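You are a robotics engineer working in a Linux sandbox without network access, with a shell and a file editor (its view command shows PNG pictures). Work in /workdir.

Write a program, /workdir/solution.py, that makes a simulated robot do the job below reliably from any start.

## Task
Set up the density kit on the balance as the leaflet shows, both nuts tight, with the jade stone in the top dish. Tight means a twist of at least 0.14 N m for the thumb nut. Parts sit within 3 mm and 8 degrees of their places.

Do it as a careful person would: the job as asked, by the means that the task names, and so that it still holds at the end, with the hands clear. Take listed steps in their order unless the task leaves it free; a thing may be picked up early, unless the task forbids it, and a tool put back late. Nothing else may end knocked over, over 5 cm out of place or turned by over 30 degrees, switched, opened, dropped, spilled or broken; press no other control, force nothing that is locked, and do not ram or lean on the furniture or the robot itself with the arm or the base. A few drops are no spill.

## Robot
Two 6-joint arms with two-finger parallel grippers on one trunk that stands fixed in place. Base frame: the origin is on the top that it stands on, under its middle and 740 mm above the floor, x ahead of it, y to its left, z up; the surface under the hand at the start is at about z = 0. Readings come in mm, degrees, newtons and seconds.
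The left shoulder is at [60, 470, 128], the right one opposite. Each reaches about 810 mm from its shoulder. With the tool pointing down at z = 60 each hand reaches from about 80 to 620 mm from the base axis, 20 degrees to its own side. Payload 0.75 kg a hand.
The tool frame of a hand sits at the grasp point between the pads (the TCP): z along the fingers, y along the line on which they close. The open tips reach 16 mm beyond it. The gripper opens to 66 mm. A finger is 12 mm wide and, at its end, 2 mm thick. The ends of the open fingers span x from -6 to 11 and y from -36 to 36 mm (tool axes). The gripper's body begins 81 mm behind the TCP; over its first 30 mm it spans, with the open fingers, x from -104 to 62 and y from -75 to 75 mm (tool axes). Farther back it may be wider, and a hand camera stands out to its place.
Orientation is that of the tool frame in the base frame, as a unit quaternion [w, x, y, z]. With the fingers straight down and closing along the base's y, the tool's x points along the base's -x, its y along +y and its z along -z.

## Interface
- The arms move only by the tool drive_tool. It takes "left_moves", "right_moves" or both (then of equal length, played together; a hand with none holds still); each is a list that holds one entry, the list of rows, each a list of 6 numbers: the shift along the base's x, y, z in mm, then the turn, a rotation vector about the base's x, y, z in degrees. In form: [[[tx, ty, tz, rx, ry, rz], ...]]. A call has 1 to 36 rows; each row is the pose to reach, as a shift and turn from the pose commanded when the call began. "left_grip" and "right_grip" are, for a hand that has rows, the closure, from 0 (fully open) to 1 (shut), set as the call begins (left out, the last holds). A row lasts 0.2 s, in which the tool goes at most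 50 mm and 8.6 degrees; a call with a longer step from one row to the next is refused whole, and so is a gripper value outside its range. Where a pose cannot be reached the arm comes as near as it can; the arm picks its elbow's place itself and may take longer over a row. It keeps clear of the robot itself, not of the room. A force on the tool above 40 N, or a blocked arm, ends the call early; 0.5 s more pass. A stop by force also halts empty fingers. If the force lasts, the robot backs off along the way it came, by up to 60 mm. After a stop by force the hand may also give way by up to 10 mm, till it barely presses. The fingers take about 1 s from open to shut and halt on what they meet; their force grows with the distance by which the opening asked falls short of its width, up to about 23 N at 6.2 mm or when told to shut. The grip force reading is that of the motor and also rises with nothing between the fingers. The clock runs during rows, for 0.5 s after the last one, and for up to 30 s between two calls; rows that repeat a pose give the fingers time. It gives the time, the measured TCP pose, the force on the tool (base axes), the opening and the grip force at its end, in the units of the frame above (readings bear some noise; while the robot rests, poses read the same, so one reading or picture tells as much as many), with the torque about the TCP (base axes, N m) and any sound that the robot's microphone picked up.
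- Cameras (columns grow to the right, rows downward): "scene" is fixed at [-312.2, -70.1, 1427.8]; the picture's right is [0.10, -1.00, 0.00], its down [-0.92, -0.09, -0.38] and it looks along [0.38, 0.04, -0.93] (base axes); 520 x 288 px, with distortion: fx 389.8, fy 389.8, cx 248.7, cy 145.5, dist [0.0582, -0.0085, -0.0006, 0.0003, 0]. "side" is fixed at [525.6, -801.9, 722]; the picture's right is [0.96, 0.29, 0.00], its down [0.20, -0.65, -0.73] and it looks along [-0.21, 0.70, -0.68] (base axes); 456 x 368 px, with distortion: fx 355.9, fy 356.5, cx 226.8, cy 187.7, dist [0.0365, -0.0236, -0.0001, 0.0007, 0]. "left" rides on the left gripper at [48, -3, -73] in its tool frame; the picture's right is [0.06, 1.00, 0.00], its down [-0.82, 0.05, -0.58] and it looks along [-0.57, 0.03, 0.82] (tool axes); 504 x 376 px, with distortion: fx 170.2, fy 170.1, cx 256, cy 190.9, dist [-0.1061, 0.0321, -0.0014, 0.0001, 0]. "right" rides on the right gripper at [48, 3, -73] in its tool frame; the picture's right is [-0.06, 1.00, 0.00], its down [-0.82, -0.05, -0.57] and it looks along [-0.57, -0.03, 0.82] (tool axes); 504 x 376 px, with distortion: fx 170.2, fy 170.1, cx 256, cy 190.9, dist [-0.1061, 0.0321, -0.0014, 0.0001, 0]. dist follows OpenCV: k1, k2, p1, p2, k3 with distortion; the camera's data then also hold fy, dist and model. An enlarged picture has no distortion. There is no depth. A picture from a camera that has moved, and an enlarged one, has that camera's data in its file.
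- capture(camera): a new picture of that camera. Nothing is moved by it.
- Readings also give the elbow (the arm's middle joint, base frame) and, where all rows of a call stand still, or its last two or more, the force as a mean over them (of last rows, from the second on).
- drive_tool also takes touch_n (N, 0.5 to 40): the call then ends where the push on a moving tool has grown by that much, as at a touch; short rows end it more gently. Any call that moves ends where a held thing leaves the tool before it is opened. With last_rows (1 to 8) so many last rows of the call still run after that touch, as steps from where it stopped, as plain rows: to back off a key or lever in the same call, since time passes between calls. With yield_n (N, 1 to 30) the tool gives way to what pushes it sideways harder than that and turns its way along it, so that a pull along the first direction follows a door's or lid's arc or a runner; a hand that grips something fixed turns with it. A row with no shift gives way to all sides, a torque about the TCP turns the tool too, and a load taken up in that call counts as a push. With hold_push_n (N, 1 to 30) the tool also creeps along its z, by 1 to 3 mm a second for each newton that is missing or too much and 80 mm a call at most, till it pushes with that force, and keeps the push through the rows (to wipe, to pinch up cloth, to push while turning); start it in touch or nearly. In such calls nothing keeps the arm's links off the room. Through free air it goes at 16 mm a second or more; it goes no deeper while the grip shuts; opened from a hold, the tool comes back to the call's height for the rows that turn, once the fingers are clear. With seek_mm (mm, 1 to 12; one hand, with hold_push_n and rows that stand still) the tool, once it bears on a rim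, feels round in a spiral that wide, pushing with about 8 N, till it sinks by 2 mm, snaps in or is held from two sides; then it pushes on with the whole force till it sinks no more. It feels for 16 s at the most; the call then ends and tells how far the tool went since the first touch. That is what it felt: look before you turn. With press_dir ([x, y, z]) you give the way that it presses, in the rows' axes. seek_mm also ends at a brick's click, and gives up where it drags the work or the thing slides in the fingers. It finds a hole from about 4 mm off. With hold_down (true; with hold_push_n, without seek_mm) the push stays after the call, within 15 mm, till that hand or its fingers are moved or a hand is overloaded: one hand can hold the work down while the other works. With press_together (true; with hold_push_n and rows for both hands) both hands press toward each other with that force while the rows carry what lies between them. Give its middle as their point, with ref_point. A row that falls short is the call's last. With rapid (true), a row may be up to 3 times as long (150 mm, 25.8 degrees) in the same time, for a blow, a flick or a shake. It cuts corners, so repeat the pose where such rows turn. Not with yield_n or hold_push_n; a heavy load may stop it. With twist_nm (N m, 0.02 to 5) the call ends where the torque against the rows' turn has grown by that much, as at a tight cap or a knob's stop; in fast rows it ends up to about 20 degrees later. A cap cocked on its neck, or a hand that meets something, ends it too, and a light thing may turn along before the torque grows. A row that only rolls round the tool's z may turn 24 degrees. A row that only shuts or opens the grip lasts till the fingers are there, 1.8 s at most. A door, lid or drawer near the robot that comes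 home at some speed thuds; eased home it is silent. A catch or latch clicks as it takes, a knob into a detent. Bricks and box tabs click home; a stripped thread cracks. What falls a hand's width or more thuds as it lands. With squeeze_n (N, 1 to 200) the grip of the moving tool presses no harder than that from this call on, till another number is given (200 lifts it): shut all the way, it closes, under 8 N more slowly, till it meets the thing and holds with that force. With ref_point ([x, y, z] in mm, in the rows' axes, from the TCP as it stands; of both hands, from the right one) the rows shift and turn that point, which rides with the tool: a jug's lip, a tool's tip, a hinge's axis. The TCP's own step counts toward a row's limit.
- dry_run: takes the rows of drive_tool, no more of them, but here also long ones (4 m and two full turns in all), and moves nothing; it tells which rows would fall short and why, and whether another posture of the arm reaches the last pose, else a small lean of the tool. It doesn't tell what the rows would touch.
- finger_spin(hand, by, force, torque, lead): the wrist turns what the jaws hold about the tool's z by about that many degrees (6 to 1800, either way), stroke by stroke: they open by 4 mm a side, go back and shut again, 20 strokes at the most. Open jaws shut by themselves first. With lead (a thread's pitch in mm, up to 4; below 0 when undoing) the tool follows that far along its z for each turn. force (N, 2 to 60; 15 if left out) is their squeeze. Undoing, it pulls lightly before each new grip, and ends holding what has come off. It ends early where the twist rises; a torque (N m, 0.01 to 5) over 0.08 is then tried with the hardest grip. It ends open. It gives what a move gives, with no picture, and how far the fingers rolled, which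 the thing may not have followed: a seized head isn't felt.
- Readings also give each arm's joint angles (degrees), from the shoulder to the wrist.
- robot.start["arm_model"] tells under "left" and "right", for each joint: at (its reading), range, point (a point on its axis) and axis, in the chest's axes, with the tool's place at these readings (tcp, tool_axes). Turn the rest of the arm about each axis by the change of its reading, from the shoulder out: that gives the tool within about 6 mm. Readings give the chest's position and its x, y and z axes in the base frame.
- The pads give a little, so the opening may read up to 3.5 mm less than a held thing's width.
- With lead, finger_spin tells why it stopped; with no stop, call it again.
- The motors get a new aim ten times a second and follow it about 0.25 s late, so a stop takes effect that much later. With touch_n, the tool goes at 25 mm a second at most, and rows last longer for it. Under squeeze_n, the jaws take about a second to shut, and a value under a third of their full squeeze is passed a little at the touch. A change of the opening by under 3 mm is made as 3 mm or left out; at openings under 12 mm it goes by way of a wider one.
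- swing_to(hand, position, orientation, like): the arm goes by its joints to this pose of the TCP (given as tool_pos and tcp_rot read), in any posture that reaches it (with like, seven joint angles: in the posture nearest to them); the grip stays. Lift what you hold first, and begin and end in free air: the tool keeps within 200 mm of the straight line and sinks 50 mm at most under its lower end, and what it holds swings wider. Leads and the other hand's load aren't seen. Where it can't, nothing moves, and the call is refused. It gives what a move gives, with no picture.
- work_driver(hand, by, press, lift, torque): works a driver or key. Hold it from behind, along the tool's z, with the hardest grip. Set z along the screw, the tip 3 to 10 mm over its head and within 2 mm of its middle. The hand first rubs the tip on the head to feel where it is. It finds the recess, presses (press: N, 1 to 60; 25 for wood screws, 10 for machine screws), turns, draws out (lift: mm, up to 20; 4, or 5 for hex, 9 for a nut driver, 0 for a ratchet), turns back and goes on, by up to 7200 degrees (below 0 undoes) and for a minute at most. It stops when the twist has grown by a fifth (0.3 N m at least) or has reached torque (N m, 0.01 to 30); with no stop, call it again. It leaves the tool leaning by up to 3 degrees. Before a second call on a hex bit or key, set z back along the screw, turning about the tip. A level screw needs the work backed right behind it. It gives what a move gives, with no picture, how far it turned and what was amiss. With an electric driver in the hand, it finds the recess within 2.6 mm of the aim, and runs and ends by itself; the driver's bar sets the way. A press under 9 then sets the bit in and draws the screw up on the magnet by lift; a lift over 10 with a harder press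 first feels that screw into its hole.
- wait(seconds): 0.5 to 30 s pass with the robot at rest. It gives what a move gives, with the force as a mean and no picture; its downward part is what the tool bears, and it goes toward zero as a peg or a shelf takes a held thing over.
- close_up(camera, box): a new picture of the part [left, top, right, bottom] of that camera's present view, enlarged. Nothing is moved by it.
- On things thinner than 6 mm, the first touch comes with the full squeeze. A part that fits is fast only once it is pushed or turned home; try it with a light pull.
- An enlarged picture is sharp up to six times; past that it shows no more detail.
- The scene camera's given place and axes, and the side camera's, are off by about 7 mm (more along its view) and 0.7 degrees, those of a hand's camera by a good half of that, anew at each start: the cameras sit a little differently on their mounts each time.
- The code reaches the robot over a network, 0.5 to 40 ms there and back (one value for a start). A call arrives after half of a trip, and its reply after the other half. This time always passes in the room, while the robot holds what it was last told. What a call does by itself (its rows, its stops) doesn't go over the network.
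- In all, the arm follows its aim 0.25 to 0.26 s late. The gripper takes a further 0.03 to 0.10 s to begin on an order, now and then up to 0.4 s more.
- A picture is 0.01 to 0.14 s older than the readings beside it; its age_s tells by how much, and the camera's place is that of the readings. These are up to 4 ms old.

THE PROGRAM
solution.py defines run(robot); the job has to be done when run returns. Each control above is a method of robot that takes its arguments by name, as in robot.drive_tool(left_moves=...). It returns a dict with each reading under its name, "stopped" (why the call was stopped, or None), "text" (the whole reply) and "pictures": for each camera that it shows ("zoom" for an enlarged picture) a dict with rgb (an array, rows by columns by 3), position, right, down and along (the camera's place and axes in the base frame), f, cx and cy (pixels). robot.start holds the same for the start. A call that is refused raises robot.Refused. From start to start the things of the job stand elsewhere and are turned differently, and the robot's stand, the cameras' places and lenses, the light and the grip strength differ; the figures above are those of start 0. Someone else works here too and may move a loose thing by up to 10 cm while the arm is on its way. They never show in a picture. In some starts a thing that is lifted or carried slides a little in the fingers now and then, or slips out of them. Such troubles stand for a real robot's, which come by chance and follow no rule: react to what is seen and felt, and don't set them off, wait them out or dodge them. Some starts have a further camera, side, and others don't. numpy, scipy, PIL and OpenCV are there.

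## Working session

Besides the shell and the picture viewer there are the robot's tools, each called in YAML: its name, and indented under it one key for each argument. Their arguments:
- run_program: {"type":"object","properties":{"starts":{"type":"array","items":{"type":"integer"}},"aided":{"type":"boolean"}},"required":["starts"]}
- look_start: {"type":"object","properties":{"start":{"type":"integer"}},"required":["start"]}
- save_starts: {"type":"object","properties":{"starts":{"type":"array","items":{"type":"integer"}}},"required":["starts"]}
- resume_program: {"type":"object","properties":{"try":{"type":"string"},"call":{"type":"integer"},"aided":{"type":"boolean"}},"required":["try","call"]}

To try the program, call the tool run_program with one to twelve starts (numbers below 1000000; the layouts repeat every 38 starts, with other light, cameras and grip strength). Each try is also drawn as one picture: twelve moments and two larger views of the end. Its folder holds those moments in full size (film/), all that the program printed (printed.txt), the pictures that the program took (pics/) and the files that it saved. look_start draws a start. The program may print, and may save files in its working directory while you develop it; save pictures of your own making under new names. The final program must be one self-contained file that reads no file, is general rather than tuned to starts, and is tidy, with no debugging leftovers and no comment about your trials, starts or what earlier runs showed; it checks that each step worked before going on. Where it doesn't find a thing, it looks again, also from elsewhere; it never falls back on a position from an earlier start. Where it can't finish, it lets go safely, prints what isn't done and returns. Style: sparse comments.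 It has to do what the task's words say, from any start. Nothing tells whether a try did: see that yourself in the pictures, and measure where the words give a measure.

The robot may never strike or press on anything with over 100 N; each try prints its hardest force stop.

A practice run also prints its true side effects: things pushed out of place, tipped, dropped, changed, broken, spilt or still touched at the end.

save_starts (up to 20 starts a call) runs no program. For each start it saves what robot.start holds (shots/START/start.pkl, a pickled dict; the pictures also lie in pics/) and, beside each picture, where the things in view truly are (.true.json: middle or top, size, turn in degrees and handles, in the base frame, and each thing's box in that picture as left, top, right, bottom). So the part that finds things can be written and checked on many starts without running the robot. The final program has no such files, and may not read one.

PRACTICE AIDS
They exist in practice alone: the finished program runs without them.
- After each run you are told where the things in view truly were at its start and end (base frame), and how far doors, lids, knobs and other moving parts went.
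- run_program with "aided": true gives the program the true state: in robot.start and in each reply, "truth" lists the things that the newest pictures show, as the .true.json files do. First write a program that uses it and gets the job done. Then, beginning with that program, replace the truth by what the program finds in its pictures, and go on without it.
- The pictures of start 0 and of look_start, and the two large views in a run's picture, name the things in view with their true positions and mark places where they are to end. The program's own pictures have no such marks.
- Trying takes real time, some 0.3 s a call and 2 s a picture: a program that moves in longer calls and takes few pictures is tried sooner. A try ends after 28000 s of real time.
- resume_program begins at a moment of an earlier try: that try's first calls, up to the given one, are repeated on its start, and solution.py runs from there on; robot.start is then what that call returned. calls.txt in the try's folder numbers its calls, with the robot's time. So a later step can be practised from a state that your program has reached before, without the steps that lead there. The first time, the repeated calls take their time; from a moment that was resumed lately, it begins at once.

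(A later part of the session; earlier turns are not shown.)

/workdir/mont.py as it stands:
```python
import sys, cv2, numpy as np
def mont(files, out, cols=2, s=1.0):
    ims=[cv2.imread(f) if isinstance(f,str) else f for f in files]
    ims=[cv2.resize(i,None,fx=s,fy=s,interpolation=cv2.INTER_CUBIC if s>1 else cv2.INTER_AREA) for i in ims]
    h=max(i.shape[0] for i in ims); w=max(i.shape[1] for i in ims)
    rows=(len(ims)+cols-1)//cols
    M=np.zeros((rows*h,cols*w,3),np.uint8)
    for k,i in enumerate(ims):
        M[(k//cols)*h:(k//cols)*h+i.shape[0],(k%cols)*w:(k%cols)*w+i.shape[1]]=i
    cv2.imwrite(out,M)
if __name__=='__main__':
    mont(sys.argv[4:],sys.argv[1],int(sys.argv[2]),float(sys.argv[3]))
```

```bash
cd /workdir && cat src/h_job.py dev_tail.py main_a.py build.py off.py t_plan.py v.py calls.py truth.py
```

```text
# ---------------------------------------------------------------- the job
def corners(T, xs, ys, zs):
    return apply(T, [(x, y, z) for x in xs for y in ys for z in zs])


def bounds(thing, margin=0.0):
    low, high = thing.shape.skin()[1:]
    return corners(thing.pose, *zip(low - margin, high + margin))


def step(name, base, seat, gates, slack, lever=0, lift=45):
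    """Gates are the heights over the seat at which the part may meet a rim; slack is the room it has there."""
    return SimpleNamespace(name=name, base=base, seat=seat, gates=gates, slack=slack, lever=lever, lift=lift)


STEPS = [
    step('collar', 'balance', shift(z=41.5), (22.5, 11.5), 0.9),
    step('frame', 'balance', shift(z=53), (11,), 0.6, 12),
    step('weight', 'frame', shift(79.7, 0, 12), (11,), 0.8),
    step('weight', 'frame', shift(-79.7, 0, 12), (11,), 0.8),
    step('bridge', 'balance', shift(z=36.5), (5,), 0.45, 58),
    step('beaker', 'bridge', shift(z=39), (6,), 0.8),
    step('post', 'bridge', shift(0, -43.1, 41), (14,), 0.35, 6),
    step('thermometer', 'post', shift(0, 25, 10), (68,), 0.7, lift=80),
    step('bar', 'frame', shift(z=129), (22,), 0.55, 50),
    step('nut', 'frame', shift(50, 0, 139), (12,), 0.5),
    step('nut', 'frame', shift(-50, 0, 139), (12,), 0.5),
    step('hanger', 'bar', shift(z=-92), (102, 8), 0.8, lift=112),
    step('dish', 'hanger', shift(z=112.2), (6.8,), 0.6),
    step('jade', 'dish', shift(z=12), (5,), 1.0),
]
FLAT = spread(0, 0, 0.3, 0.15, 0.15, 0)


class Job:
    def __init__(self, robot):
        self.robot, self.belief = robot, Belief()
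        self.arms = [Arm(robot, self.belief, side) for side in ('left', 'right')]
        names = ['balance', 'holder', 'leaflet'] + [s.name for s in STEPS]
        self.things = [Thing(self.belief, name) for name in names]
        self.eyes = Eyes(robot, self.belief, self.arms, self.things)
        self.plan = Planner(self.arms, self.things)
        self.chance = np.random.default_rng(0)
        self.placed = []

    def the(self, name):
        return next(t for t in self.things if t.name == name)

    # ------------------------------------------------------------ moving about
    def go(self, arm, T, **options):
        stopped = arm.follow(self.plan.way(arm, T), **options)
        if stopped:
            raise Trouble('the %s arm was stopped: %s' % (arm.side, stopped))

    def slide(self, arm, T, pace=0.4, **options):
        stopped = arm.follow(arm.line(T), pace, **options)
        if stopped:
            raise Trouble('the %s arm was stopped: %s' % (arm.side, stopped))

    def park(self, arm):
        T = shift(320, 440 * arm.sign, 290) @ ry(175)
        if norm(diff(T, arm.hand.pose)[:3]) > 30:
            self.go(arm, T, rest=0)

    def use(self, arm):
        self.park(self.plan.other(arm))

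    def learn_arm(self, arm):
        """Learn the camera's place on the hand, then the joints' offsets from views of the balance."""
        for width in (66, 26):
            arm.grip(width)
            self.eyes.calibrate(arm)
        arm.grip(66)
        self.use(arm)
        balance, taken, good = self.the('balance'), [], 0
        for distance in (260, 220, 190, 190, 220):
            T = self.plan.view(arm, apply(balance.pose, (0, -15, 42)), distance, taken)
            if T is not None and good < 3:
                taken.append(T)
                self.go(arm, T)
                good += bool(self.eyes.match(balance, self.eyes.picture(arm, bounds(balance, 15)), arm))
        if not good:
            raise Trouble('the %s hand does not see the balance' % arm.side)

    # ------------------------------------------------------------ looking
    def see(self, arm, thing, wider=None):
        margin = 4 + 2.5 * np.sqrt(np.diag(self.belief.doubt(thing, arm.camera))[:3].max())
        pic = self.eyes.picture(arm, bounds(thing, margin))
        if thing.parent in self.things:
            self.eyes.match(thing.parent, pic, arm)
        return self.eyes.match(thing, pic, arm, wider)

    def see_held(self, arm, pic=None):
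        thing = arm.held
        A = adjoint(inv(thing.local) @ shift(4, 0, 10))
        thing.loosen(A @ spread(0.1, 0.02, 0.1, 0.05, 0.25, 0.05) @ A.T)
        pic = pic or self.eyes.picture(arm, bounds(thing, 4))
        seen = self.eyes.match(thing, pic, arm)
        if seen is False:
            seen = self.eyes.match(thing, pic, arm, A @ spread(2, 0.2, 2, 1, 6, 1) @ A.T)
        return seen

    def see_seat(self, arm, base, seat, whole=False):
        """One picture of the held thing with its seat and what is round it."""
        low, high = arm.held.shape.skin()[1:]
        points = np.r_[corners(arm.held.pose, *zip(low - 3, np.r_[high[:2] + 3, min(high[2], 25)])),
                       corners(base.pose @ seat, *zip(low - 6, np.r_[high[:2] + 6, 5]))]
        pic = self.eyes.picture(arm, np.r_[points, bounds(self.the('balance')), bounds(base)] if whole else points)
        seen = [self.eyes.match(t, pic, arm) for t in [self.the('balance')] + self.placed]
        return self.see_held(arm, pic), any(seen)

    # ------------------------------------------------------------ taking and setting down
    def settle(self, arm, goal, point, sigma, tries=6, shear=None):
        """Correct until the point, carried by the tool, is within sigma of where the tool's pose goal has it."""
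        weights = np.diag(1 / np.asarray(sigma, float)) @ (np.eye(6) if shear is None else shear)
        for attempt in range(tries + 1):
            now, at = arm.hand.pose, apply(arm.hand.pose, point)
            miss = weights @ np.r_[apply(goal, point) - at, diff(goal, now)[3:]]
            if max(norm(miss[:2]), *np.abs(miss[2:])) < 1:
                return True
            if attempt == tries or not arm.correct(goal, at, weights):
                break
        return False

    def close_on(self, arm, thing, G, width):
        arm.grip(0)
        if not width - 5 < arm.width < width + 3:
            raise Trouble('the grip on the %s reads %.1f mm' % (thing.name, arm.width))
        thing.hang_on(arm.hand)
        arm.held = thing
        A = adjoint(G @ shift(4, 0, 10))
        thing.loosen(A @ spread(0.5, 2, 0.4, 1.5, 1.0, 2 * bool(thing.kind.period)) @ A.T)
        off = untwist(inv(G @ shift(4, 0, 10)) @ inv(thing.local) @ shift(4, 0, 10))
        H = np.linalg.inv(spread(99, 0.25, 99, 0.6, 99, 0.6 if thing.name in ('bar', 'bridge', 'post') else 99))
        self.belief.learn(np.linalg.inv(A) @ self.belief.between(thing, arm.hand), H, H @ off)

    def pick(self, arm, thing, G, width, lift):
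        self.use(arm)
        arm.grip(opening(width))
        self.go(arm, raised(thing.pose @ G, 45))
        if not self.see(arm, thing):
            raise Trouble('the %s is not where it was' % thing.name)
        for height in (22, 5):
            self.slide(arm, raised(thing.pose @ G, height))
            if height > 5:
                self.see(arm, thing)
                self.settle(arm, raised(thing.pose @ G, height), (4, 0, 12), (2, 2, 4, 2, 2, 2))
        self.see(arm, thing)
        self.slide(arm, raised(thing.pose @ G, 0.5), 0.2)
        self.settle(arm, thing.pose @ G, (4, 0, 12), (1.2, 1.2, 0.9, 1.5, 1.5, 1.5))
        home = thing.pose
        self.close_on(arm, thing, G, width)
        for height in np.linspace(0, lift, int(lift / 50) + 2)[1:]:
            self.slide(arm, raised(home, height) @ inv(thing.local))
            self.see_held(arm)

    def let_go(self, arm, base, seat, sigma):
        thing = arm.held
        arm.relax()
        thing.hang_on(base)
        width, arm.held = arm.width, None
        arm.grip(min(66, width + 14))
        if seat is not None:
            thing.put(base, seat, spread(*sigma))
        self.slide(arm, raised(arm.hand.pose, 30))

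    def height(self, thing, base, seat):
        return (inv(seat) @ thing.on(base))[2, 3]

    def lower(self, arm, base, seat, height):
        """Straight down to the height over the seat, or as far as it goes."""
        thing = arm.held
        goal = raised(base.pose @ seat if base else seat, height) @ inv(thing.local)
        self.slide(arm, goal, 0.2, free=False, rest=1)
        return self.height(thing, base, seat)

    def put_down(self, arm, X):
        thing = arm.held
        self.go(arm, raised(X, 40) @ inv(thing.local))
        self.see_held(arm)
        self.slide(arm, raised(X, 5) @ inv(thing.local))
        self.settle(arm, raised(X, 4) @ inv(thing.local), (4, 0, 12), (4, 4, 2, 1.2, 1.2, 4))
        self.lower(arm, None, X, -2.5)
        self.let_go(arm, None, None, None)
        A = adjoint(inv(thing.pose) @ pose(thing.pose[:3, 3]))
        thing.loosen(A @ spread(1.5, 1.5, 2, 2, 2, 2) @ A.T)
        d = diff(thing.pose, X)
        self.belief.pin(thing, None, moved(X, d * (1, 1, 0, 0, 0, 1)), (5, 5, 5, 5, 5, 5))

    def insert(self, arm, base, seat, s):
        thing = arm.held
        point = thing.local[:3, 3]
        self.go(arm, raised(base.pose @ seat, s.gates[0] + 22) @ inv(thing.local))
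        self.see_seat(arm, base, seat, whole=True)
        self.see_seat(arm, base, seat)
        for gate in s.gates:
            for attempt in range(25):
                self.slide(arm, raised(base.pose @ seat, gate + 3.5) @ inv(thing.local), 0.3, free=not attempt)
                self.see_seat(arm, base, seat)
                aside = self.chance.normal(0, min(0.08 * attempt, 0.8), 2)
                arc = adjoint(pose(arm.hand.pose[:3, 3] - thing.pose[:3, 3])) @ jacobian(arm.base, arm.q)[:, 1]
                shear = np.eye(6)
                shear[:2, 2] = -arc[:2] / arc[2]
                goal = shift(*(aside + 2.5 * arc[:2] / arc[2]), gate + 2.5) @ base.pose @ seat @ inv(thing.local)
                spin = np.degrees(s.slack / s.lever) if s.lever else 5
                self.settle(arm, goal, thing.local[:3, 3], (s.slack, s.slack, 1.8, 1.2, 1.2, spin), 8, shear)
                q = arm.q
                q[1] += (gate - 4.5 - self.height(thing, base, seat)) / arc[2]
                arm.follow([q], 0.15, free=False, rest=1)
                if self.height(thing, base, seat) < gate - 2:
                    break
                self.see_seat(arm, base, seat)
            else:
                raise Trouble('the %s does not go in' % thing.name)
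        for _ in range(8):
            now = self.height(thing, base, seat)
            if self.lower(arm, base, seat, max(now - 25, 2) if now > 5 else -4) > now - 1:
                break
        self.see_seat(arm, base, seat)

    def seats(self, s):
        base = next(t for t in self.things if t.name == s.base)
        seat = s.seat
        if s.name == 'post' and apply(base.on(self.the('balance')), seat[:3, 3])[1] > 0:
            seat = rz(180) @ seat
        return base, seat

    def hand_over(self, giver, X, G, width):
        taker, thing = self.plan.other(giver), giver.held
        taker.grip(28)
        self.go(giver, X @ inv(thing.local))
        self.see_held(giver)
        for back in (60, 28, 0):
            T = thing.pose @ G @ shift(z=-back)
            (self.go if back == 60 else self.slide)(taker, T)
            if not self.see(taker, thing) and back == 28:
                raise Trouble('the %s hand does not see the %s' % (taker.side, thing.name))
        self.settle(taker, thing.pose @ G, (4, 0, 8), (1, 1, 1, 1.2, 1.2, 1.2))
        self.close_on(taker, thing, G, width)
        giver.held = None
        giver.grip(28)
        self.slide(giver, giver.hand.pose @ shift(z=-50))
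        self.park(giver)
        self.see_held(taker)

    def fetch(self, thing, base, seat, s):
        """Get the thing into a hand that can set it on its seat; gives that arm and the seat as turned for it."""
        grips, lying = thing.kind.grips, thing.pose[2, 2] < 0.7
        seats = [seat @ S for S in thing.turns()]
        ends = self.plan.holds(thing, [base.pose @ X for X in seats], grips, s.gates[0] + 22, 12)
        onward = {key: cost + grips[key[1]][2] for key, (cost, _) in ends.items()}
        takes, meetings = lying_post_grips() if lying else grips, {}
        for _ in range(3):
            turns = thing.turns()
            starts = self.plan.holds(thing, [thing.pose @ S for S in turns], takes, s.lift, 18)
            if lying and not meetings:
                for giver in self.arms:
                    last = sorted((c, i) for (arm, i), c in onward.items() if arm is not giver)[:2]
                    for j in {j for j, (G, _, _) in enumerate(takes) if (thing.pose @ G)[2, 2] < -0.8}:
                        for cost, i in last:
                            more, X = self.plan.meeting(giver, takes[j][0], grips[i][0], thing)
                            if cost + more / 2 < meetings.get((giver, j), (50,))[0]:
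                                meetings[giver, j] = cost + more / 2 + takes[j][2], i, X
                onward = {key: m[0] for key, m in meetings.items()}
            cost, key = min(((starts[k][0] + onward[k], k) for k in starts if k in onward), default=(NEVER, None),
                            key=lambda c: c[0])
            spot = None
            if cost > min(onward.values(), default=0) + 4 and thing.parent is None:
                first = {k: c + takes[k[1]][2] / 2 for k, (c, _) in starts.items()}
                rest = shift(*-thing.pose[:2, 3]) @ thing.pose
                other, via, X = self.plan.stopover(thing, rest, takes, first, onward)
                if other + 2 < cost:
                    key, spot = via, X
            if key is None:
                break
            (arm, i), (G, width, _) = key, takes[key[1]]
            thing.relabel(turns[starts[key][1]])
            self.pick(arm, thing, G, width, s.lift)
            if spot is not None:
                self.put_down(arm, spot)
                continue
            if lying:
                _, i, X = meetings[key]
                self.hand_over(arm, X, *grips[i][:2])
                arm = self.plan.other(arm)
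            return arm, seats[ends[arm, i][1]]
        raise Trouble('no grip brings the %s to its place' % thing.name)

    def mount(self, s):
        base, seat = self.seats(s)
        goal = (base.pose @ seat)[:3, 3]
        side = min(self.arms, key=lambda arm: norm(goal - arm.base))
        thing = min((t for t in self.things if t.name == s.name and not t.done),
                    key=lambda t: norm(t.pose[:3, 3] - side.base))
        arm, seat = self.fetch(thing, base, seat, s)
        self.insert(arm, base, seat, s)
        self.let_go(arm, base, seat, (s.slack / 2, s.slack / 2, 0.5, 0.5, 0.5, 1))
        self.see(arm, thing)
        thing.done = True
        self.placed.append(thing)


# ================================================================ DEV ONLY
import pickle, time, traceback, os, sys
np.set_printoptions(precision=2, suppress=True, linewidth=200)
class Recorder:
    def __init__(s, robot, n0=0):
        s.robot, s.start, s.n, s.log, s.clock = robot, robot.start, n0, [], 0
        s.Refused = getattr(robot, 'Refused', Exception)
    def __getattr__(s, name):
        def call(**k):
            r = getattr(s.robot, name)(**k); s.n += 1; s.clock = r.get('clock', s.clock)
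            s.log.append((s.n, name, k, {a: b for a, b in r.items() if a not in ('pictures',)}))
            if r.get('stopped'): say('STOPPED', r['stopped'])
            if 'sound' in r.get('text', '') or 'heard' in r.get('text', ''): say('SOUND', [l for l in r['text'].split('\n') if 'sound' in l or 'heard' in l])
            return r
        return call
REC = None; OUT = None; T0 = time.time()
def say(*a):
    if OUT: print('%4d %5.0f' % (REC.n, time.time() - T0), *a, file=OUT, flush=True)
def save_state(job, path, extra=None):
    nodes = job.belief.nodes; ix = lambda n: None if n is None else nodes.index(n)
    st = dict(P=job.belief.P, n=REC.n, extra=extra, placed=[ix(t) for t in job.placed], nodes=[], arms=[], wide={})
    for n in nodes:
        st['nodes'].append({k: (ix(v) if k == 'parent' else v) for k, v in vars(n).items() if k in ('parent', 'local', 'found', 'done', 'q', 'offset', 'play') })
    for a in job.arms: st['arms'].append(dict(aim=a.aim, width=a.width, x=a.lag.x, P=a.lag.P, held=ix(a.held)))
    pickle.dump(st, open(path, 'wb'))
def load_state(job, path):
    st = pickle.load(open(path, 'rb')); nodes = job.belief.nodes; job.belief.P = st['P']
    for n, d in zip(nodes, st['nodes']):
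        for k, v in d.items(): setattr(n, k, (None if v is None else nodes[v]) if k == 'parent' else v)
    for a, d in zip(job.arms, st['arms']):
        a.aim, a.width, a.lag.x, a.lag.P, a.held = d['aim'], d['width'], d['x'], d['P'], None if d['held'] is None else nodes[d['held']]
        a.hand.nudge(np.zeros(len(st['P'])))
    job.placed = [nodes[i] for i in st['placed']]
    return st
def truth_pose(t):
    c = np.array(t['centre'], float); n = t['name']
    if n == 'density balance': return shift(c[0], c[1]) @ rz(t['yaw']) @ shift(y=20)
    if n == 'leaflet': return shift(c[0], c[1]) @ rz(t['yaw']) @ shift(y=-96)
    if n == 'thermometer post': return None
    return shift(c[0], c[1], t['foot_top_z'][0]) @ rz(t['yaw'])
NAMES = {'density balance': 'balance', 'dust collar': 'collar', 'weighing frame': 'frame', 'counterweight': 'weight', 'beaker bridge': 'bridge', 'small beaker': 'beaker', 'thermometer post': 'post', 'thermometer': 'thermometer', 'cross bar': 'bar', 'basket hanger': 'hanger', 'weighing dish': 'dish', 'jade stone': 'jade', 'thumb nut': 'nut', 'parts holder': 'holder', 'leaflet': 'leaflet'}
def post_poses(t):
    c = np.array(t['centre'], float); up = t['foot_top_z'][1] > 20
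    rests = [rx(90)] if up else [rx(90) @ rz(90), rx(90) @ rz(-90)]
    return [pose([c[0], c[1], 17.3 if up else 4.9]) @ rz(t['yaw'] + a) @ R @ shift(0, -13.3, -39) for R in rests for a in (0, 90, 180, 270)]
def set_truth(job, truth, post=0):
    for t in truth:
        name = NAMES[t['name']]; th = next((x for x in job.things if x.name == name and not x.found), None)
        if th is None: continue
        T = post_poses(t)[post] if name == 'post' else truth_pose(t)
        A = adjoint(inv(T) @ pose(T[:3, 3]))
        th.put(None, T, A @ (spread(2, 2, 0, 0, 0, 2 if th.kind.period else .1) + FLAT * (30 if name == 'post' else 1)) @ A.T); th.found = True
    for name, p in (('hanger', (52, -6, 26)), ('thermometer', (-5, -6, 60))):
        job.the(name).put(job.the('holder'), pose(p), spread(1, 1, .4, 1, 1, .1))
    if not job.the('leaflet').found:
        job.the('leaflet').put(None, shift(525, -40) @ rz(-90), np.eye(6)); job.the('leaflet').found = True
SHOW = {'n': None}
def flush_show():
    if SHOW['n'] is not None: cv2.imwrite('v/%04d.jpg' % SHOW['n'], SHOW['im'], [1, 88]); SHOW['n'] = None
def hook(job):
    os.makedirs('v', exist_ok=True); os.makedirs('m', exist_ok=True)
    measure = job.eyes.measure
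    def m(node, shape, pic, owner, screens, wider=None):
        T_before, doubt = node.pose, job.belief.doubt(node, owner.camera)
        f = measure(node, shape, pic, owner, screens, wider); name = getattr(node, 'name', 'fingers')
        if SHOW['n'] != REC.n:
            flush_show(); SHOW.update(n=REC.n, im=cv2.resize(cv2.cvtColor(pic.rgb, cv2.COLOR_RGB2BGR), None, fx=1.5, fy=1.5), k=0, recs=[])
            cv2.putText(SHOW['im'], '%d %s' % (REC.n, owner.side), (4, 16), 0, .55, (0, 0, 255), 1, cv2.LINE_AA)
        if f and f.count >= 14:
            C = inv(owner.camera.pose); o = outline(pic, shape, C @ f.T, [(s, C @ S) for s, S in screens], 6)
            col = [(0, 0, 255), (0, 255, 0), (255, 255, 0), (255, 0, 255), (0, 255, 255)][SHOW['k'] % 5]; SHOW['k'] += 1
            for u in o.u: cv2.circle(SHOW['im'], tuple(int(round(a)) for a in ((u + .5) * 1.5 - .5) * 8), 6, col, -1, cv2.LINE_AA, 3)
            cv2.putText(SHOW['im'], '%s %.2f n%d odd%.0f' % (name, f.score, f.count, f.odd), (4, 16 + 16 * SHOW['k']), 0, .45, col, 1, cv2.LINE_AA)
            say('    fit %s%s %.2f n%d odd %.1f' % (name, '' if wider is None else '(wide)', f.score, f.count, f.odd), untwist(inv(T_before) @ f.T))
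            SHOW['recs'].append(dict(name=name, T=C @ f.T, T0=C @ T_before, doubt=doubt, score=f.score, count=f.count, odd=f.odd, held=getattr(owner, 'held', None) is node))
            st = dict(recs=SHOW['recs'], side=owner.side, cam=dict(f=pic.f[0], fy=pic.f[1], cx=pic.c[0], cy=pic.c[1], dist=pic.dist), C=owner.camera.pose,
                      things=[(t.name, C @ t.pose) for t in job.things if t.found], hands=[(a.side, C @ a.hand.pose, a.width) for a in job.arms])
            pickle.dump(st, open('m/%04d.pkl' % REC.n, 'wb'))
        return f
    job.eyes.measure = m
    def wrap_(name, before=None, after=None):
        fn = getattr(job, name, None)
        if fn is None: return
        def w(*a, **k):
            if before: say(name, before(*a, **k))
            r = fn(*a, **k)
            if after: say(name + '>', after(r, *a, **k))
            return r
        setattr(job, name, w)
    def rel(arm, base, seat):
        d = untwist(inv(seat) @ arm.held.on(base)); sd = np.sqrt(np.diag(job.belief.doubt(arm.held, base)))
        return '%s sd %s F %s' % (d, sd[:3], arm.reply[arm.side + '_force'])
    tilt = lambda T: 'tilt %.0f' % angle(T[:3, 2], -UP)
    wrap_('pick', lambda arm, thing, G, width, lift: '%s %s %s q %s' % (arm.side, thing.name, tilt(thing.pose @ G), ik(arm.base, thing.pose @ G).round(0)))
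    wrap_('close_on', lambda arm, thing, G, width: untwist(inv(G) @ inv(thing.pose) @ arm.hand.pose), lambda r, arm, thing, G, width: 'width %.1f' % arm.width)
    wrap_('insert', lambda arm, base, seat, s: '%s %s q %s' % (arm.side, s.name, ik(arm.base, base.pose @ seat @ inv(arm.held.local)).round(0)))
    wrap_('see_seat', None, lambda r, arm, base, seat, *a, **k: '%s %s' % (r, rel(arm, base, seat)))
    wrap_('lower', None, lambda r, arm, base, seat, h: 'to %.1f %s' % (h, rel(arm, base, seat)))
    wrap_('put_down', lambda arm, X: X[:3, 3]); wrap_('hand_over', lambda arm, X, *a: X[:3, 3])
    def after_settle(r, arm, goal, point, *a, **k):
        return '%s %s' % (r, np.r_[apply(arm.hand.pose, point) - apply(goal, point), diff(arm.hand.pose, goal)[3:]])
    wrap_('settle', None, after_settle)
    wrap_('learn_arm', None, lambda r, arm: 'offsets %s sd %s' % (arm.hand.offset, np.sqrt(np.diag(job.belief.P)[arm.hand.slot])))
    job.wrap_, job.rel = wrap_, rel
def begin(robot):
    """Sets up the recorder and the job, from a checkpoint where RESUME names one."""
    global REC, OUT
    OUT = open('log.txt', 'w'); REC = Recorder(robot)
    if RESUME:
        REC.start = pickle.load(open(os.path.dirname(RESUME) + '/start.pkl', 'rb'))
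    pickle.dump(REC.start, open('start.pkl', 'wb'))
    job = Job(REC); st = None
    if RESUME:
        st = load_state(job, RESUME); REC.n = st['n']
    hook(job)
    return job, st
def finish():
    flush_show(); pickle.dump(REC.log, open('calls.pkl', 'wb')); say('END clock', REC.clock, 'cpu %.0f' % time.process_time())
def checkpoint(job, tag, extra=None):
    save_state(job, 'ck_%s.pkl' % tag, extra); say('CHECKPOINT', tag, 'call', REC.n)
def run(robot):
    job, st = begin(robot)
    try:
        if st is None:
            set_truth(job, robot.start['truth'])
            for arm in job.arms: job.park(arm)
            bal, post = job.the('balance'), job.the('post')
            job.eyes.match(bal, job.eyes.picture(job.eyes, bounds(bal, 30)), job.eyes)
            t = next(t for t in robot.start['truth'] if t['name'] == 'thermometer post')
            pic = job.eyes.picture(job.eyes, bounds(post, 40)); sc = []
            for T in post_poses(t):
                post.local = T; f = job.eyes.measure(post, post.shape, pic, job.eyes, []); sc.append(f.score if f else 0)
            T = post_poses(t)[int(np.argmax(sc))]; A = adjoint(inv(T) @ pose(T[:3, 3])); post.put(None, T, A @ spread(2, 2, 1, 2, 2, 2) @ A.T); say('post', np.array(sc))
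            for arm in job.arms: job.learn_arm(arm)
            checkpoint(job, '0', 0)
        for k in range(st['extra'] if st else 0, int(ARGS[0])):
            say('=== STEP', k, STEPS[k].name)
            job.mount(STEPS[k]); checkpoint(job, str(k + 1), k + 1)
    except Exception:
        say(traceback.format_exc()); print(traceback.format_exc()[-300:])
    finish()
import sys,glob
def core(): return ''.join(open(f).read() for f in sorted(glob.glob('/workdir/src/*.py')))
if __name__=='__main__':
    if sys.argv[1]=='final': src=core()
    else:
        res=repr('/workdir/runs/'+sys.argv[2]) if len(sys.argv)>2 and sys.argv[2]!='-' else 'None'
        src='import faulthandler; faulthandler.dump_traceback_later(6000, exit=True)\n'+core()+open('dev_tail.py').read()+f'\nRESUME={res}\nARGS={sys.argv[3:]!r}\n'+open(sys.argv[1]).read()
    compile(src,'solution.py','exec'); open('/workdir/solution.py','w').write(src); print('built',len(src.split('\n')),'lines')
import os; os.environ.setdefault('OMP_NUM_THREADS','1'); os.environ.setdefault('OPENBLAS_NUM_THREADS','1')
import build as _b
exec(compile(_b.core()+open('/workdir/dev_tail.py').read(),'core','exec'))
from mont import mont
from truth import truth
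exec(open('off.py').read())
class Mock:
    """Perfect kinematic robot, no pictures."""
    def __init__(s,i):
        s.start=pickle.load(open(f'shots/{i}/start.pkl','rb'))
def mock_job(i,post=0):
    job=Job(Mock(i)); set_truth(job,truth(i),post); job.rows=0
    for arm in job.arms:
        def follow(path,pace=1,arm=arm,**k): arm.hand.read(path[-1]); job.rows+=len(path)
        def grip(w,arm=arm,**k): arm.width=w
        arm.follow,arm.grip,arm.relax=follow,grip,lambda:None
    job.see=lambda *a,**k:True; job.see_held=job.see; job.see_seat=job.see; job.settle=job.see
    def close_on(arm,thing,G,width): arm.width=width; thing.hang_on(arm.hand); arm.held=thing
    job.close_on=close_on
    def insert(arm,base,seat,s):
        T=base.pose@seat@inv(arm.held.local)
        job.go(arm,raised(T,s.gates[0]+22)); job.slide(arm,T); q=arm.q
        job.txt+='>%s%.0f(%.1f)'%(arm.side[0],angle(T[:3,2],-UP)*np.sign(-T[2,0]+1e-3),strain(arm,q))
    job.insert=insert
    pd,ho=job.put_down,job.hand_over
    def put_down(arm,X): job.txt+='>PUT'; pd(arm,X)
    def hand_over(arm,*a): job.txt+='>HO'+arm.side[0]; ho(arm,*a)
    job.put_down,job.hand_over=put_down,hand_over
    return job
if __name__=='__main__':
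  for i in map(int,sys.argv[1:]):
    job=mock_job(i); job.txt=''; t0=time.time()
    for arm in job.arms: job.park(arm)
    for s in STEPS:
        job.txt+=' '+s.name[:4]; t=time.time()
        try: job.mount(s)
        except Trouble as e:
            job.txt+='!!!'+str(e)
            for a in job.arms: a.held=None; a.hand.read(ik(a.base,shift(320,440*a.sign,290)@ry(175)))
            th=next(t for t in job.things if t.name==s.name and not t.done); th.put(*job.seats(s),np.eye(6)); th.done=True
        if time.time()-t>6: job.txt+='[%.0fs]'%(time.time()-t)
    print(i,'%.0fs'%(time.time()-t0),job.txt,flush=True)
import sys,glob
from mont import mont
run=sys.argv[1]; fs=sorted(glob.glob(f'runs/{run}/v/*.jpg')); sel=[]
for a in sys.argv[2].split(','):
    lo,hi=(a.split('-')*2)[:2]; sel+=[f for f in fs if int(lo)<=int(f[-8:-4])<=int(hi)]
mont(sel,'tmp/a.png',int(sys.argv[3]) if len(sys.argv)>3 else 4,float(sys.argv[4]) if len(sys.argv)>4 else .62)
exec(open('off.py').read())
run,side,lo,hi=sys.argv[1],sys.argv[2],int(sys.argv[3]),int(sys.argv[4])
L=pickle.load(open(f'runs/{run}/calls.pkl','rb')); S=pickle.load(open(f'runs/{run}/start.pkl','rb'))
base=np.array([60,470 if side=='left' else -470,128.]); rd=lambda r:from_quat(r[side+'_tool_pos'],r[side+'_tcp_rot'])
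aim=rd(S); q=ik(base,aim); qa=q
for n,name,k,r in L:
    if side+'_tool_pos' not in r: continue
    if side+'_moves' in k: aim=moved(aim,np.array(k[side+'_moves'][0][-1]))
    if r.get('stopped'): aim=rd(r)
    q2=ik(base,rd(r)); qa2=ik(base,aim)
    if lo<=n<=hi: print(n,name[:5],len(k.get(side+'_moves',[[]])[0]),'daim',qa2-qa,'dq',q2-q,'lag',qa2-q2)
    q,qa=q2,qa2
import json,glob
def truth(i):
    T={}
    for f in glob.glob(f'/workdir/shots/{i}/pics/*.true.json'):
        for t in json.load(open(f))['things']:
            T[(t['name'],tuple(t['centre']))]=t
    return list(T.values())
```

View /workdir/start0/pics/000_side.png

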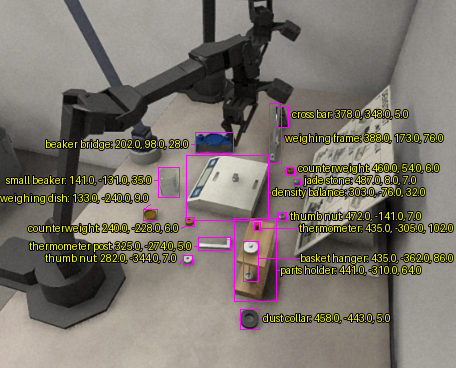

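```bash
cd /workdir && ls runs runs/009_start14 | head -60; ls tmp | head -80; ls runs/009_start14/film; cat dev.py m_parts.py
```

```text
runs:
002_start1
003_start1
004_start1
005_start1
005_start9
006_start1
007_start14
007_start17
007_start9
008_start14
009_start14
009_start9

runs/009_start14:
calls.pkl
calls.txt
ck_0.pkl
ck_1.pkl
ck_2.pkl
ck_3.pkl
ck_4.pkl
ck_5.pkl
ck_6.pkl
film
film.png
log.txt
m
pics
printed.txt
solution.py
start.pkl
v
a.png
b.png
bar.png
bridge.png
cal.pkl
cw.png
dish.png
frame.png
holder.png
nut.png
plan.txt
post.png
00_0s.png
01_24s.png
02_47s.png
03_72s.png
04_96s.png
05_114s.png
06_147s.png
07_175s.png
08_231s.png
09_292s.png
10_344s.png
11_412s.png
import pickle,glob,sys,os,time
for _f in ['a_kin','b_vision']: exec(open(f'/workdir/src/{_f}.py').read())
from mont import mont
np.set_printoptions(precision=2,suppress=True,linewidth=190)
def shots(run): return [e for e in pickle.load(open(f'/workdir/runs/{run}/log.pkl','rb'))['log'] if e['kind']=='shot']
def draw(pic,os_,txt='',s=2,crop=None,gain=1.0):
    im=cv2.resize(cv2.cvtColor(pic.rgb,cv2.COLOR_RGB2BGR),None,fx=s,fy=s,interpolation=cv2.INTER_CUBIC)
    if gain!=1: im=np.clip(im*float(gain),0,255).astype(np.uint8)
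    for k,o in enumerate(os_):
        for u in o.u: cv2.circle(im,tuple(int(round(a)) for a in ((u+.5)*s-.5)*8),6,[(0,0,255),(0,255,0),(255,255,0),(255,0,255),(0,255,255)][k%5],-1,cv2.LINE_AA,3)
    cv2.putText(im,str(txt),(4,16),0,0.55,(0,255,255),1,cv2.LINE_AA)
    return im
def ray(pic,u):
    K=np.array([[pic.f[0],0,pic.c[0]],[0,pic.f[1],pic.c[1]],[0,0,1]])
    v=cv2.undistortPointsIter(np.array(u,float).reshape(-1,1,2),K,pic.dist,None,None,(3,100,1e-8)).reshape(-1,2)
    return np.c_[v,np.ones(len(v))]
MOUNT={'left':None}
def finger_shape(s=1):
    # rough finger, inner face at y=0, outward is +y*s
    F=Shape()
    F.hull([(x,s*y,z) for x,y,z in [(-7,-1,17),(7,-1,17),(-7,4,17),(7,4,17),(-16,-1,-75),(16,-1,-75),(-16,45,-50),(24,45,-50),(-16,45,-85),(24,45,-85)]],w=0)
    return F
FS={1:finger_shape(1),-1:finger_shape(-1)}
def toolpose(e): return from_quat(e['r'][e['h']+'_tool_pos'],e['r'][e['h']+'_tcp_rot'])
def fingers_cam(e,pic):
    Tc=inv(pic.given)@toolpose(e); w=e['r'][e['h']+'_grip_width']
    return [(FS[s],Tc@shift(y=s*w/2)) for s in(1,-1)]
def arm_cov(e,Tobj,sp=6,sr=3):
    A=adjoint(inv(Tobj)@toolpose(e)); return A@spread(sp,sp,sp,sr,sr,sr)@A.T
class Rec(Shape):
    counts=None;log=None
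    def count(s,l):
        if Rec.counts is not None: return Rec.counts.pop(0)
        n=Shape.count(s,l); Rec.log.append(n); return n
def build(fn,P,counts=None):
    Rec.counts=None if counts is None else list(counts); Rec.log=[]
    s=fn(SimpleNamespace(**P),Rec); return s,Rec.log
def fit_dims(fn,P,free,V,iters=(3,2,1.3,1,.8,.7),sig=2.0,verbose=True):
    """V: list of dict(views=[(pic,others)],T=pose in cam,cov)"""
    P=dict(P); P0=dict(P)
    for s in iters:
        sh,cn=build(fn,P); alt=[build(fn,{**P,k:P[k]+0.02},cn)[0] for k in free]
        n=len(free); N=n+6*len(V); rows=[]; info=np.zeros((N,N)); mean=np.zeros(N)
        info[:n,:n]=np.eye(n)/sig**2; mean[:n]=[P0[k]-P[k] for k in free]
        for i,v in enumerate(V):
            T=v['T']; v.setdefault('T0',T); sl=slice(n+6*i,n+6*i+6)
            info[sl,sl]=np.linalg.inv(v['cov']); mean[sl]=untwist(inv(T)@v['T0'])
            for pic,oth in v['views']:
                o=outline(pic,sh,T,oth,3)
                if len(o.w)<3: continue
                J=np.zeros((len(o.w),N)); J[:,sl]=pixel_rates(pic,T,o); eye=inv(T)[:3,3]
                for k,a in enumerate(alt): J[:,k]=((pic.project(apply(T,a.edges(eye)[o.index,:3]))-o.u)*o.n).sum(1)/0.02
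                rows.append((J,*edges_near(pic,o,np.ceil(2.2*s+1)),o.w/(1+np.bincount(o.edge)[o.edge]/25)))
        J,at,sure,w=(np.concatenate(c) for c in zip(*rows))
        x,H,tot,tg=solve_edges(J,at,sure,w,info,mean,[s,s,.8*s,.8*s])
        for k,key in enumerate(free): P[key]+=x[k]
        for i,v in enumerate(V): v['T']=v['T']@twist(x[n+6*i:n+6*i+6])
    sd=np.sqrt(np.diag(np.linalg.inv(H+info)))
    ww=tot/(tot+.25)
    if verbose: print(' '.join(f'{k}={P[k]:.2f}({sd[i]:.2f})' for i,k in enumerate(free)),'rms %.2f match %.2f'%(np.sqrt((ww*(tg-J@x)**2).sum()/ww.sum()),ww.mean()))
    return P
def show(fn,P,V,out='tmp/a.png',cols=3,s=1.2,which=-1,gain=1.2):
    sh=build(fn,P)[0]
    mont([draw(v['views'][which][0],[outline(v['views'][which][0],sh,v['T'],v['views'][which][1],5)],v.get('tag',''),s,gain=gain) for v in V],out,cols,1)
def start_views(S,ids,fn,P,Tw,zoom=True,sp=6,sr=3,extra=()):
    sh=build(fn,P)[0]; V=[]
    for i in ids:
        e=S[i]; pic=Picture(e['pic']); oth=fingers_cam(e,pic); T0=inv(pic.given)@Tw; cov=arm_cov(e,Tw,sp,sr)
        views=[(pic,oth)]
        if zoom and i+1<len(S) and S[i+1]['box'] is not None: views.append((Picture(S[i+1]['pic']),oth))
        f=fit([(pic,np.eye(4),oth)],[(sh,np.eye(4))]+list(extra),T0,cov,8)
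        print(i,'%.2f'%f.score,end='; ')
        V.append(dict(views=views,T=f.T,cov=cov,tag=i,e=e))
    print(); return V
exec(open('dev.py').read())
def sq(x,y,a,z,b=None):
    b=a if b is None else b
    return [(x-a,y-b,z),(x+a,y-b,z),(x+a,y+b,z),(x-a,y+b,z)]
def cw(p,Shape):
    S=Shape(); S.lathe([(12-p.c,0),(12,p.c),(12,12-p.c),(12-p.c,12),(p.r+p.c2,12),(p.r,12-p.c2),(p.r,5)],skip=(6,)); return S
def nut(p,Shape):
    S=Shape(); S.lathe([(p.hr,0),(p.hr,p.hz),(11,p.hz),(11,13-p.c),(11-p.c,13),(p.r,13),(p.r,5)],skip=(6,)); return S
def dish(p,Shape):
    S=Shape(); S.lathe([(p.fr,0),(p.fr,p.fz),(17-p.c0,p.z0),(17,p.z0+p.c0),(17,17-p.c),(17-p.c,17),(p.r+p.c2,17),(p.r,17-p.c2),(p.r,p.fl)],skip=(8,)); return S
def frame(p,Shape):
    S=Shape(); e=np.sqrt(14**2-p.w**2)
    for s in(-1,1):
        S.box((s*e,s*92),(-p.w,p.w),(0,p.t),keep=lambda a,b:max(abs(a[0]),abs(b[0]))>20)
        S.lathe([(p.ur,p.t),(p.ur,p.uz-p.uc),(p.ur-p.uc,p.uz),(p.sr,p.uz),(p.sr,151-p.sc),(p.sr-p.sc,151),(0,151)],shift(s*p.ux))
        S.lathe([(p.pr,p.t),(p.pr,p.pz-p.pc),(p.pr-p.pc,p.pz),(0,p.pz)],shift(s*p.px))
        a=np.degrees(np.arcsin(p.w/14))
        for z,n in((0,(0,-1)),(p.t,(0,1))): S.circle(rz(90-90*s),14,z,(1,0),n,arc=(a,180-a))
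    S.rod(14,0,p.t); S.loop(sq(0,0,p.h,p.t)); return S
def bridge(p,Shape):
    S=Shape()
    S.box((-p.w,p.w),(-62,62),(p.d0,p.d1))
    for s in(-1,1):
        S.box((-p.w,p.w),(s*p.li,s*62),(0,p.d0))
        S.lathe([(p.br,p.d1),(p.br,55),(0,55)],shift(0,s*p.by)); S.loop(sq(0,s*p.by,p.h,55))
    S.lathe([(31,p.d0),(31,p.cz),(p.ri+p.c,p.cz),(p.ri,p.cz-p.c),(p.ri,p.d1)],skip=(4,)); return S
def bar(p,Shape):
    S=Shape(); S.box((-64,64),(-p.w,p.w),(0,p.t)); S.circle(np.eye(4),p.R,p.t)
    for s in(-1,1): S.circle(shift(s*p.x),p.r,p.t)
    return S
def post(p,Shape):
    S=Shape(); a=p.a
    S.hull([(x,y,z) for x in(-a,a) for y in(-a,a) for z in(0,78)],keep=lambda A,B:not(A[1]==B[1]==a and A[2]==B[2]==78))
    S.box((-p.aw,p.aw),(a,p.y-np.sqrt(p.R**2-p.aw**2)),(p.z0,78),keep=lambda A,B:A[1]!=B[1])
    S.lathe([(p.R,p.z0),(p.R,78),(p.r,78),(p.r,p.z0)],shift(0,p.y),skip=(3,)); return S
def holder(p,Shape):
    S=Shape(); S.box((-85,85),(-30,30),(0,p.b)); S.box((p.x0,p.x1),(p.wy,30),(p.b,p.s0)); S.box((p.x0,p.x1),(p.y0,30),(p.s0,128))
    S.loop(sq(p.hx,p.hy,p.h,p.b))
    T=shift(p.gx,p.gy); S.lathe([(15,128),(15,p.gz-p.gc),(15-p.gc,p.gz),(p.pr,p.gz),(p.pr,145-p.pc),(p.pr-p.pc,145),(0,145)],T)
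    S.lathe([(p.kr,26),(p.kr,p.kz),(p.kr-1,p.kz)],T); S.lathe([(p.rr,p.kz),(p.rr,p.s0)],T,skip=(0,1))
    T=shift(p.tx,p.ty); S.lathe([(p.tr,128),(p.tr,144-p.tc),(p.tr-p.tc,144),(0,144)],T); S.lathe([(p.sr,p.sz),(p.sr,p.s0)],T,skip=(1,))
    return S
PS=dict(cw=dict(c=.5,r=4,c2=1),nut=dict(hr=7,hz=4,c=.6,r=3),dish=dict(fr=9,fz=7,z0=9,c0=1,c=.6,r=14,c2=1.2,fl=12),
 frame=dict(w=9,t=11,ur=5.5,uz=128,uc=.5,sr=3,sc=.8,ux=50,px=80,pr=3.6,pz=22,pc=1,h=6.3),
 bridge=dict(w=20,d0=35,d1=41,li=54,br=10,by=44,h=4.4,cz=47,ri=27,c=1),bar=dict(w=16,t=10,R=11,x=50,r=3.4),
 post=dict(a=4,aw=4,y=24.5,R=5.5,z0=70,r=3),
 holder=dict(b=20,x0=-20,x1=85,wy=22,s0=120,y0=-30,hx=-62,hy=-6,h=4.5,gx=52,gy=-6,gz=138,gc=.7,pr=3.5,pc=.8,kr=9,kz=34,rr=1.6,tx=-5,ty=-6,tr=5,tc=.7,sr=2.3,sz=60))
PS['cw'].update(c=.5,r=3.9,c2=1.1); PS['nut'].update(hr=7.4,hz=3.7,c=.6,r=2.7); PS['dish'].update(fr=9.6,z0=8.5,c0=1.2,c=.6,r=14,c2=1.4)
PS['frame'].update(w=9,t=12,ur=5,uz=129,uc=.4,sr=2.5,sc=.7,ux=50,px=80,pr=3.5,pz=23,pc=1,h=6.25)
PS['bridge'].update(d0=34,d1=39,li=54,br=9,by=43,h=4.25,cz=45,ri=26.6,c=1); PS['holder'].update(x0=-29,wy=19,s0=120,y0=-28,hx=-65,h=4.3,gz=139,kr=8.5,rr=1.5,pr=4,tc=.8)
if __name__=='__main__':
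  S=shots('006_start1')
  J=dict(cw=([18,20],pose([133,-179,0])),nut=([28,30],pose([264,-330,0])),dish=([32,34],pose([444,-377,0])),frame=([52,54,56,58,60,62],pose([439,178,0])@rz(-98)),
   bridge=([66,68,70,72,74],pose([324,266,0])@rz(19)),bar=([76,78],pose([248,425,0])@rz(-178)),holder=([36,38,40,42,44,46,48,50],pose([431,-245,0])@rz(-93)),
   post=([22,24,26],pose([298,-256,4])@rz(5)@rx(90)@rz(-90)@shift(0,-13,-39)))
  for n in sys.argv[1:]:
    fn=globals()[n]; ids,Tw=J[n]; print(n)
    V=start_views(S,ids,fn,PS[n],Tw,sr=2)
    for v in V:
        v['views']=v['views'][::-1]
        f=fit([(p,np.eye(4),o) for p,o in v['views']],[(build(fn,PS[n])[0],np.eye(4))],v['T'],v['cov']*.15,8)
        if f: v['T']=f.T
        v['T0']=inv(v['views'][0][0].given)@Tw
    if n=='holder': PS[n]=fit_dims(fn,PS[n],['x0','hx','hy','y0'],V,iters=(6,5,4,3,2),sig=4)
    P=fit_dims(fn,PS[n],list(PS[n]),V,iters=(2,1.5,1.3,1,.8,.7,.7),sig=1.0); show(fn,P,V,f'tmp/{n}.png',4,1,0,1.4)
```

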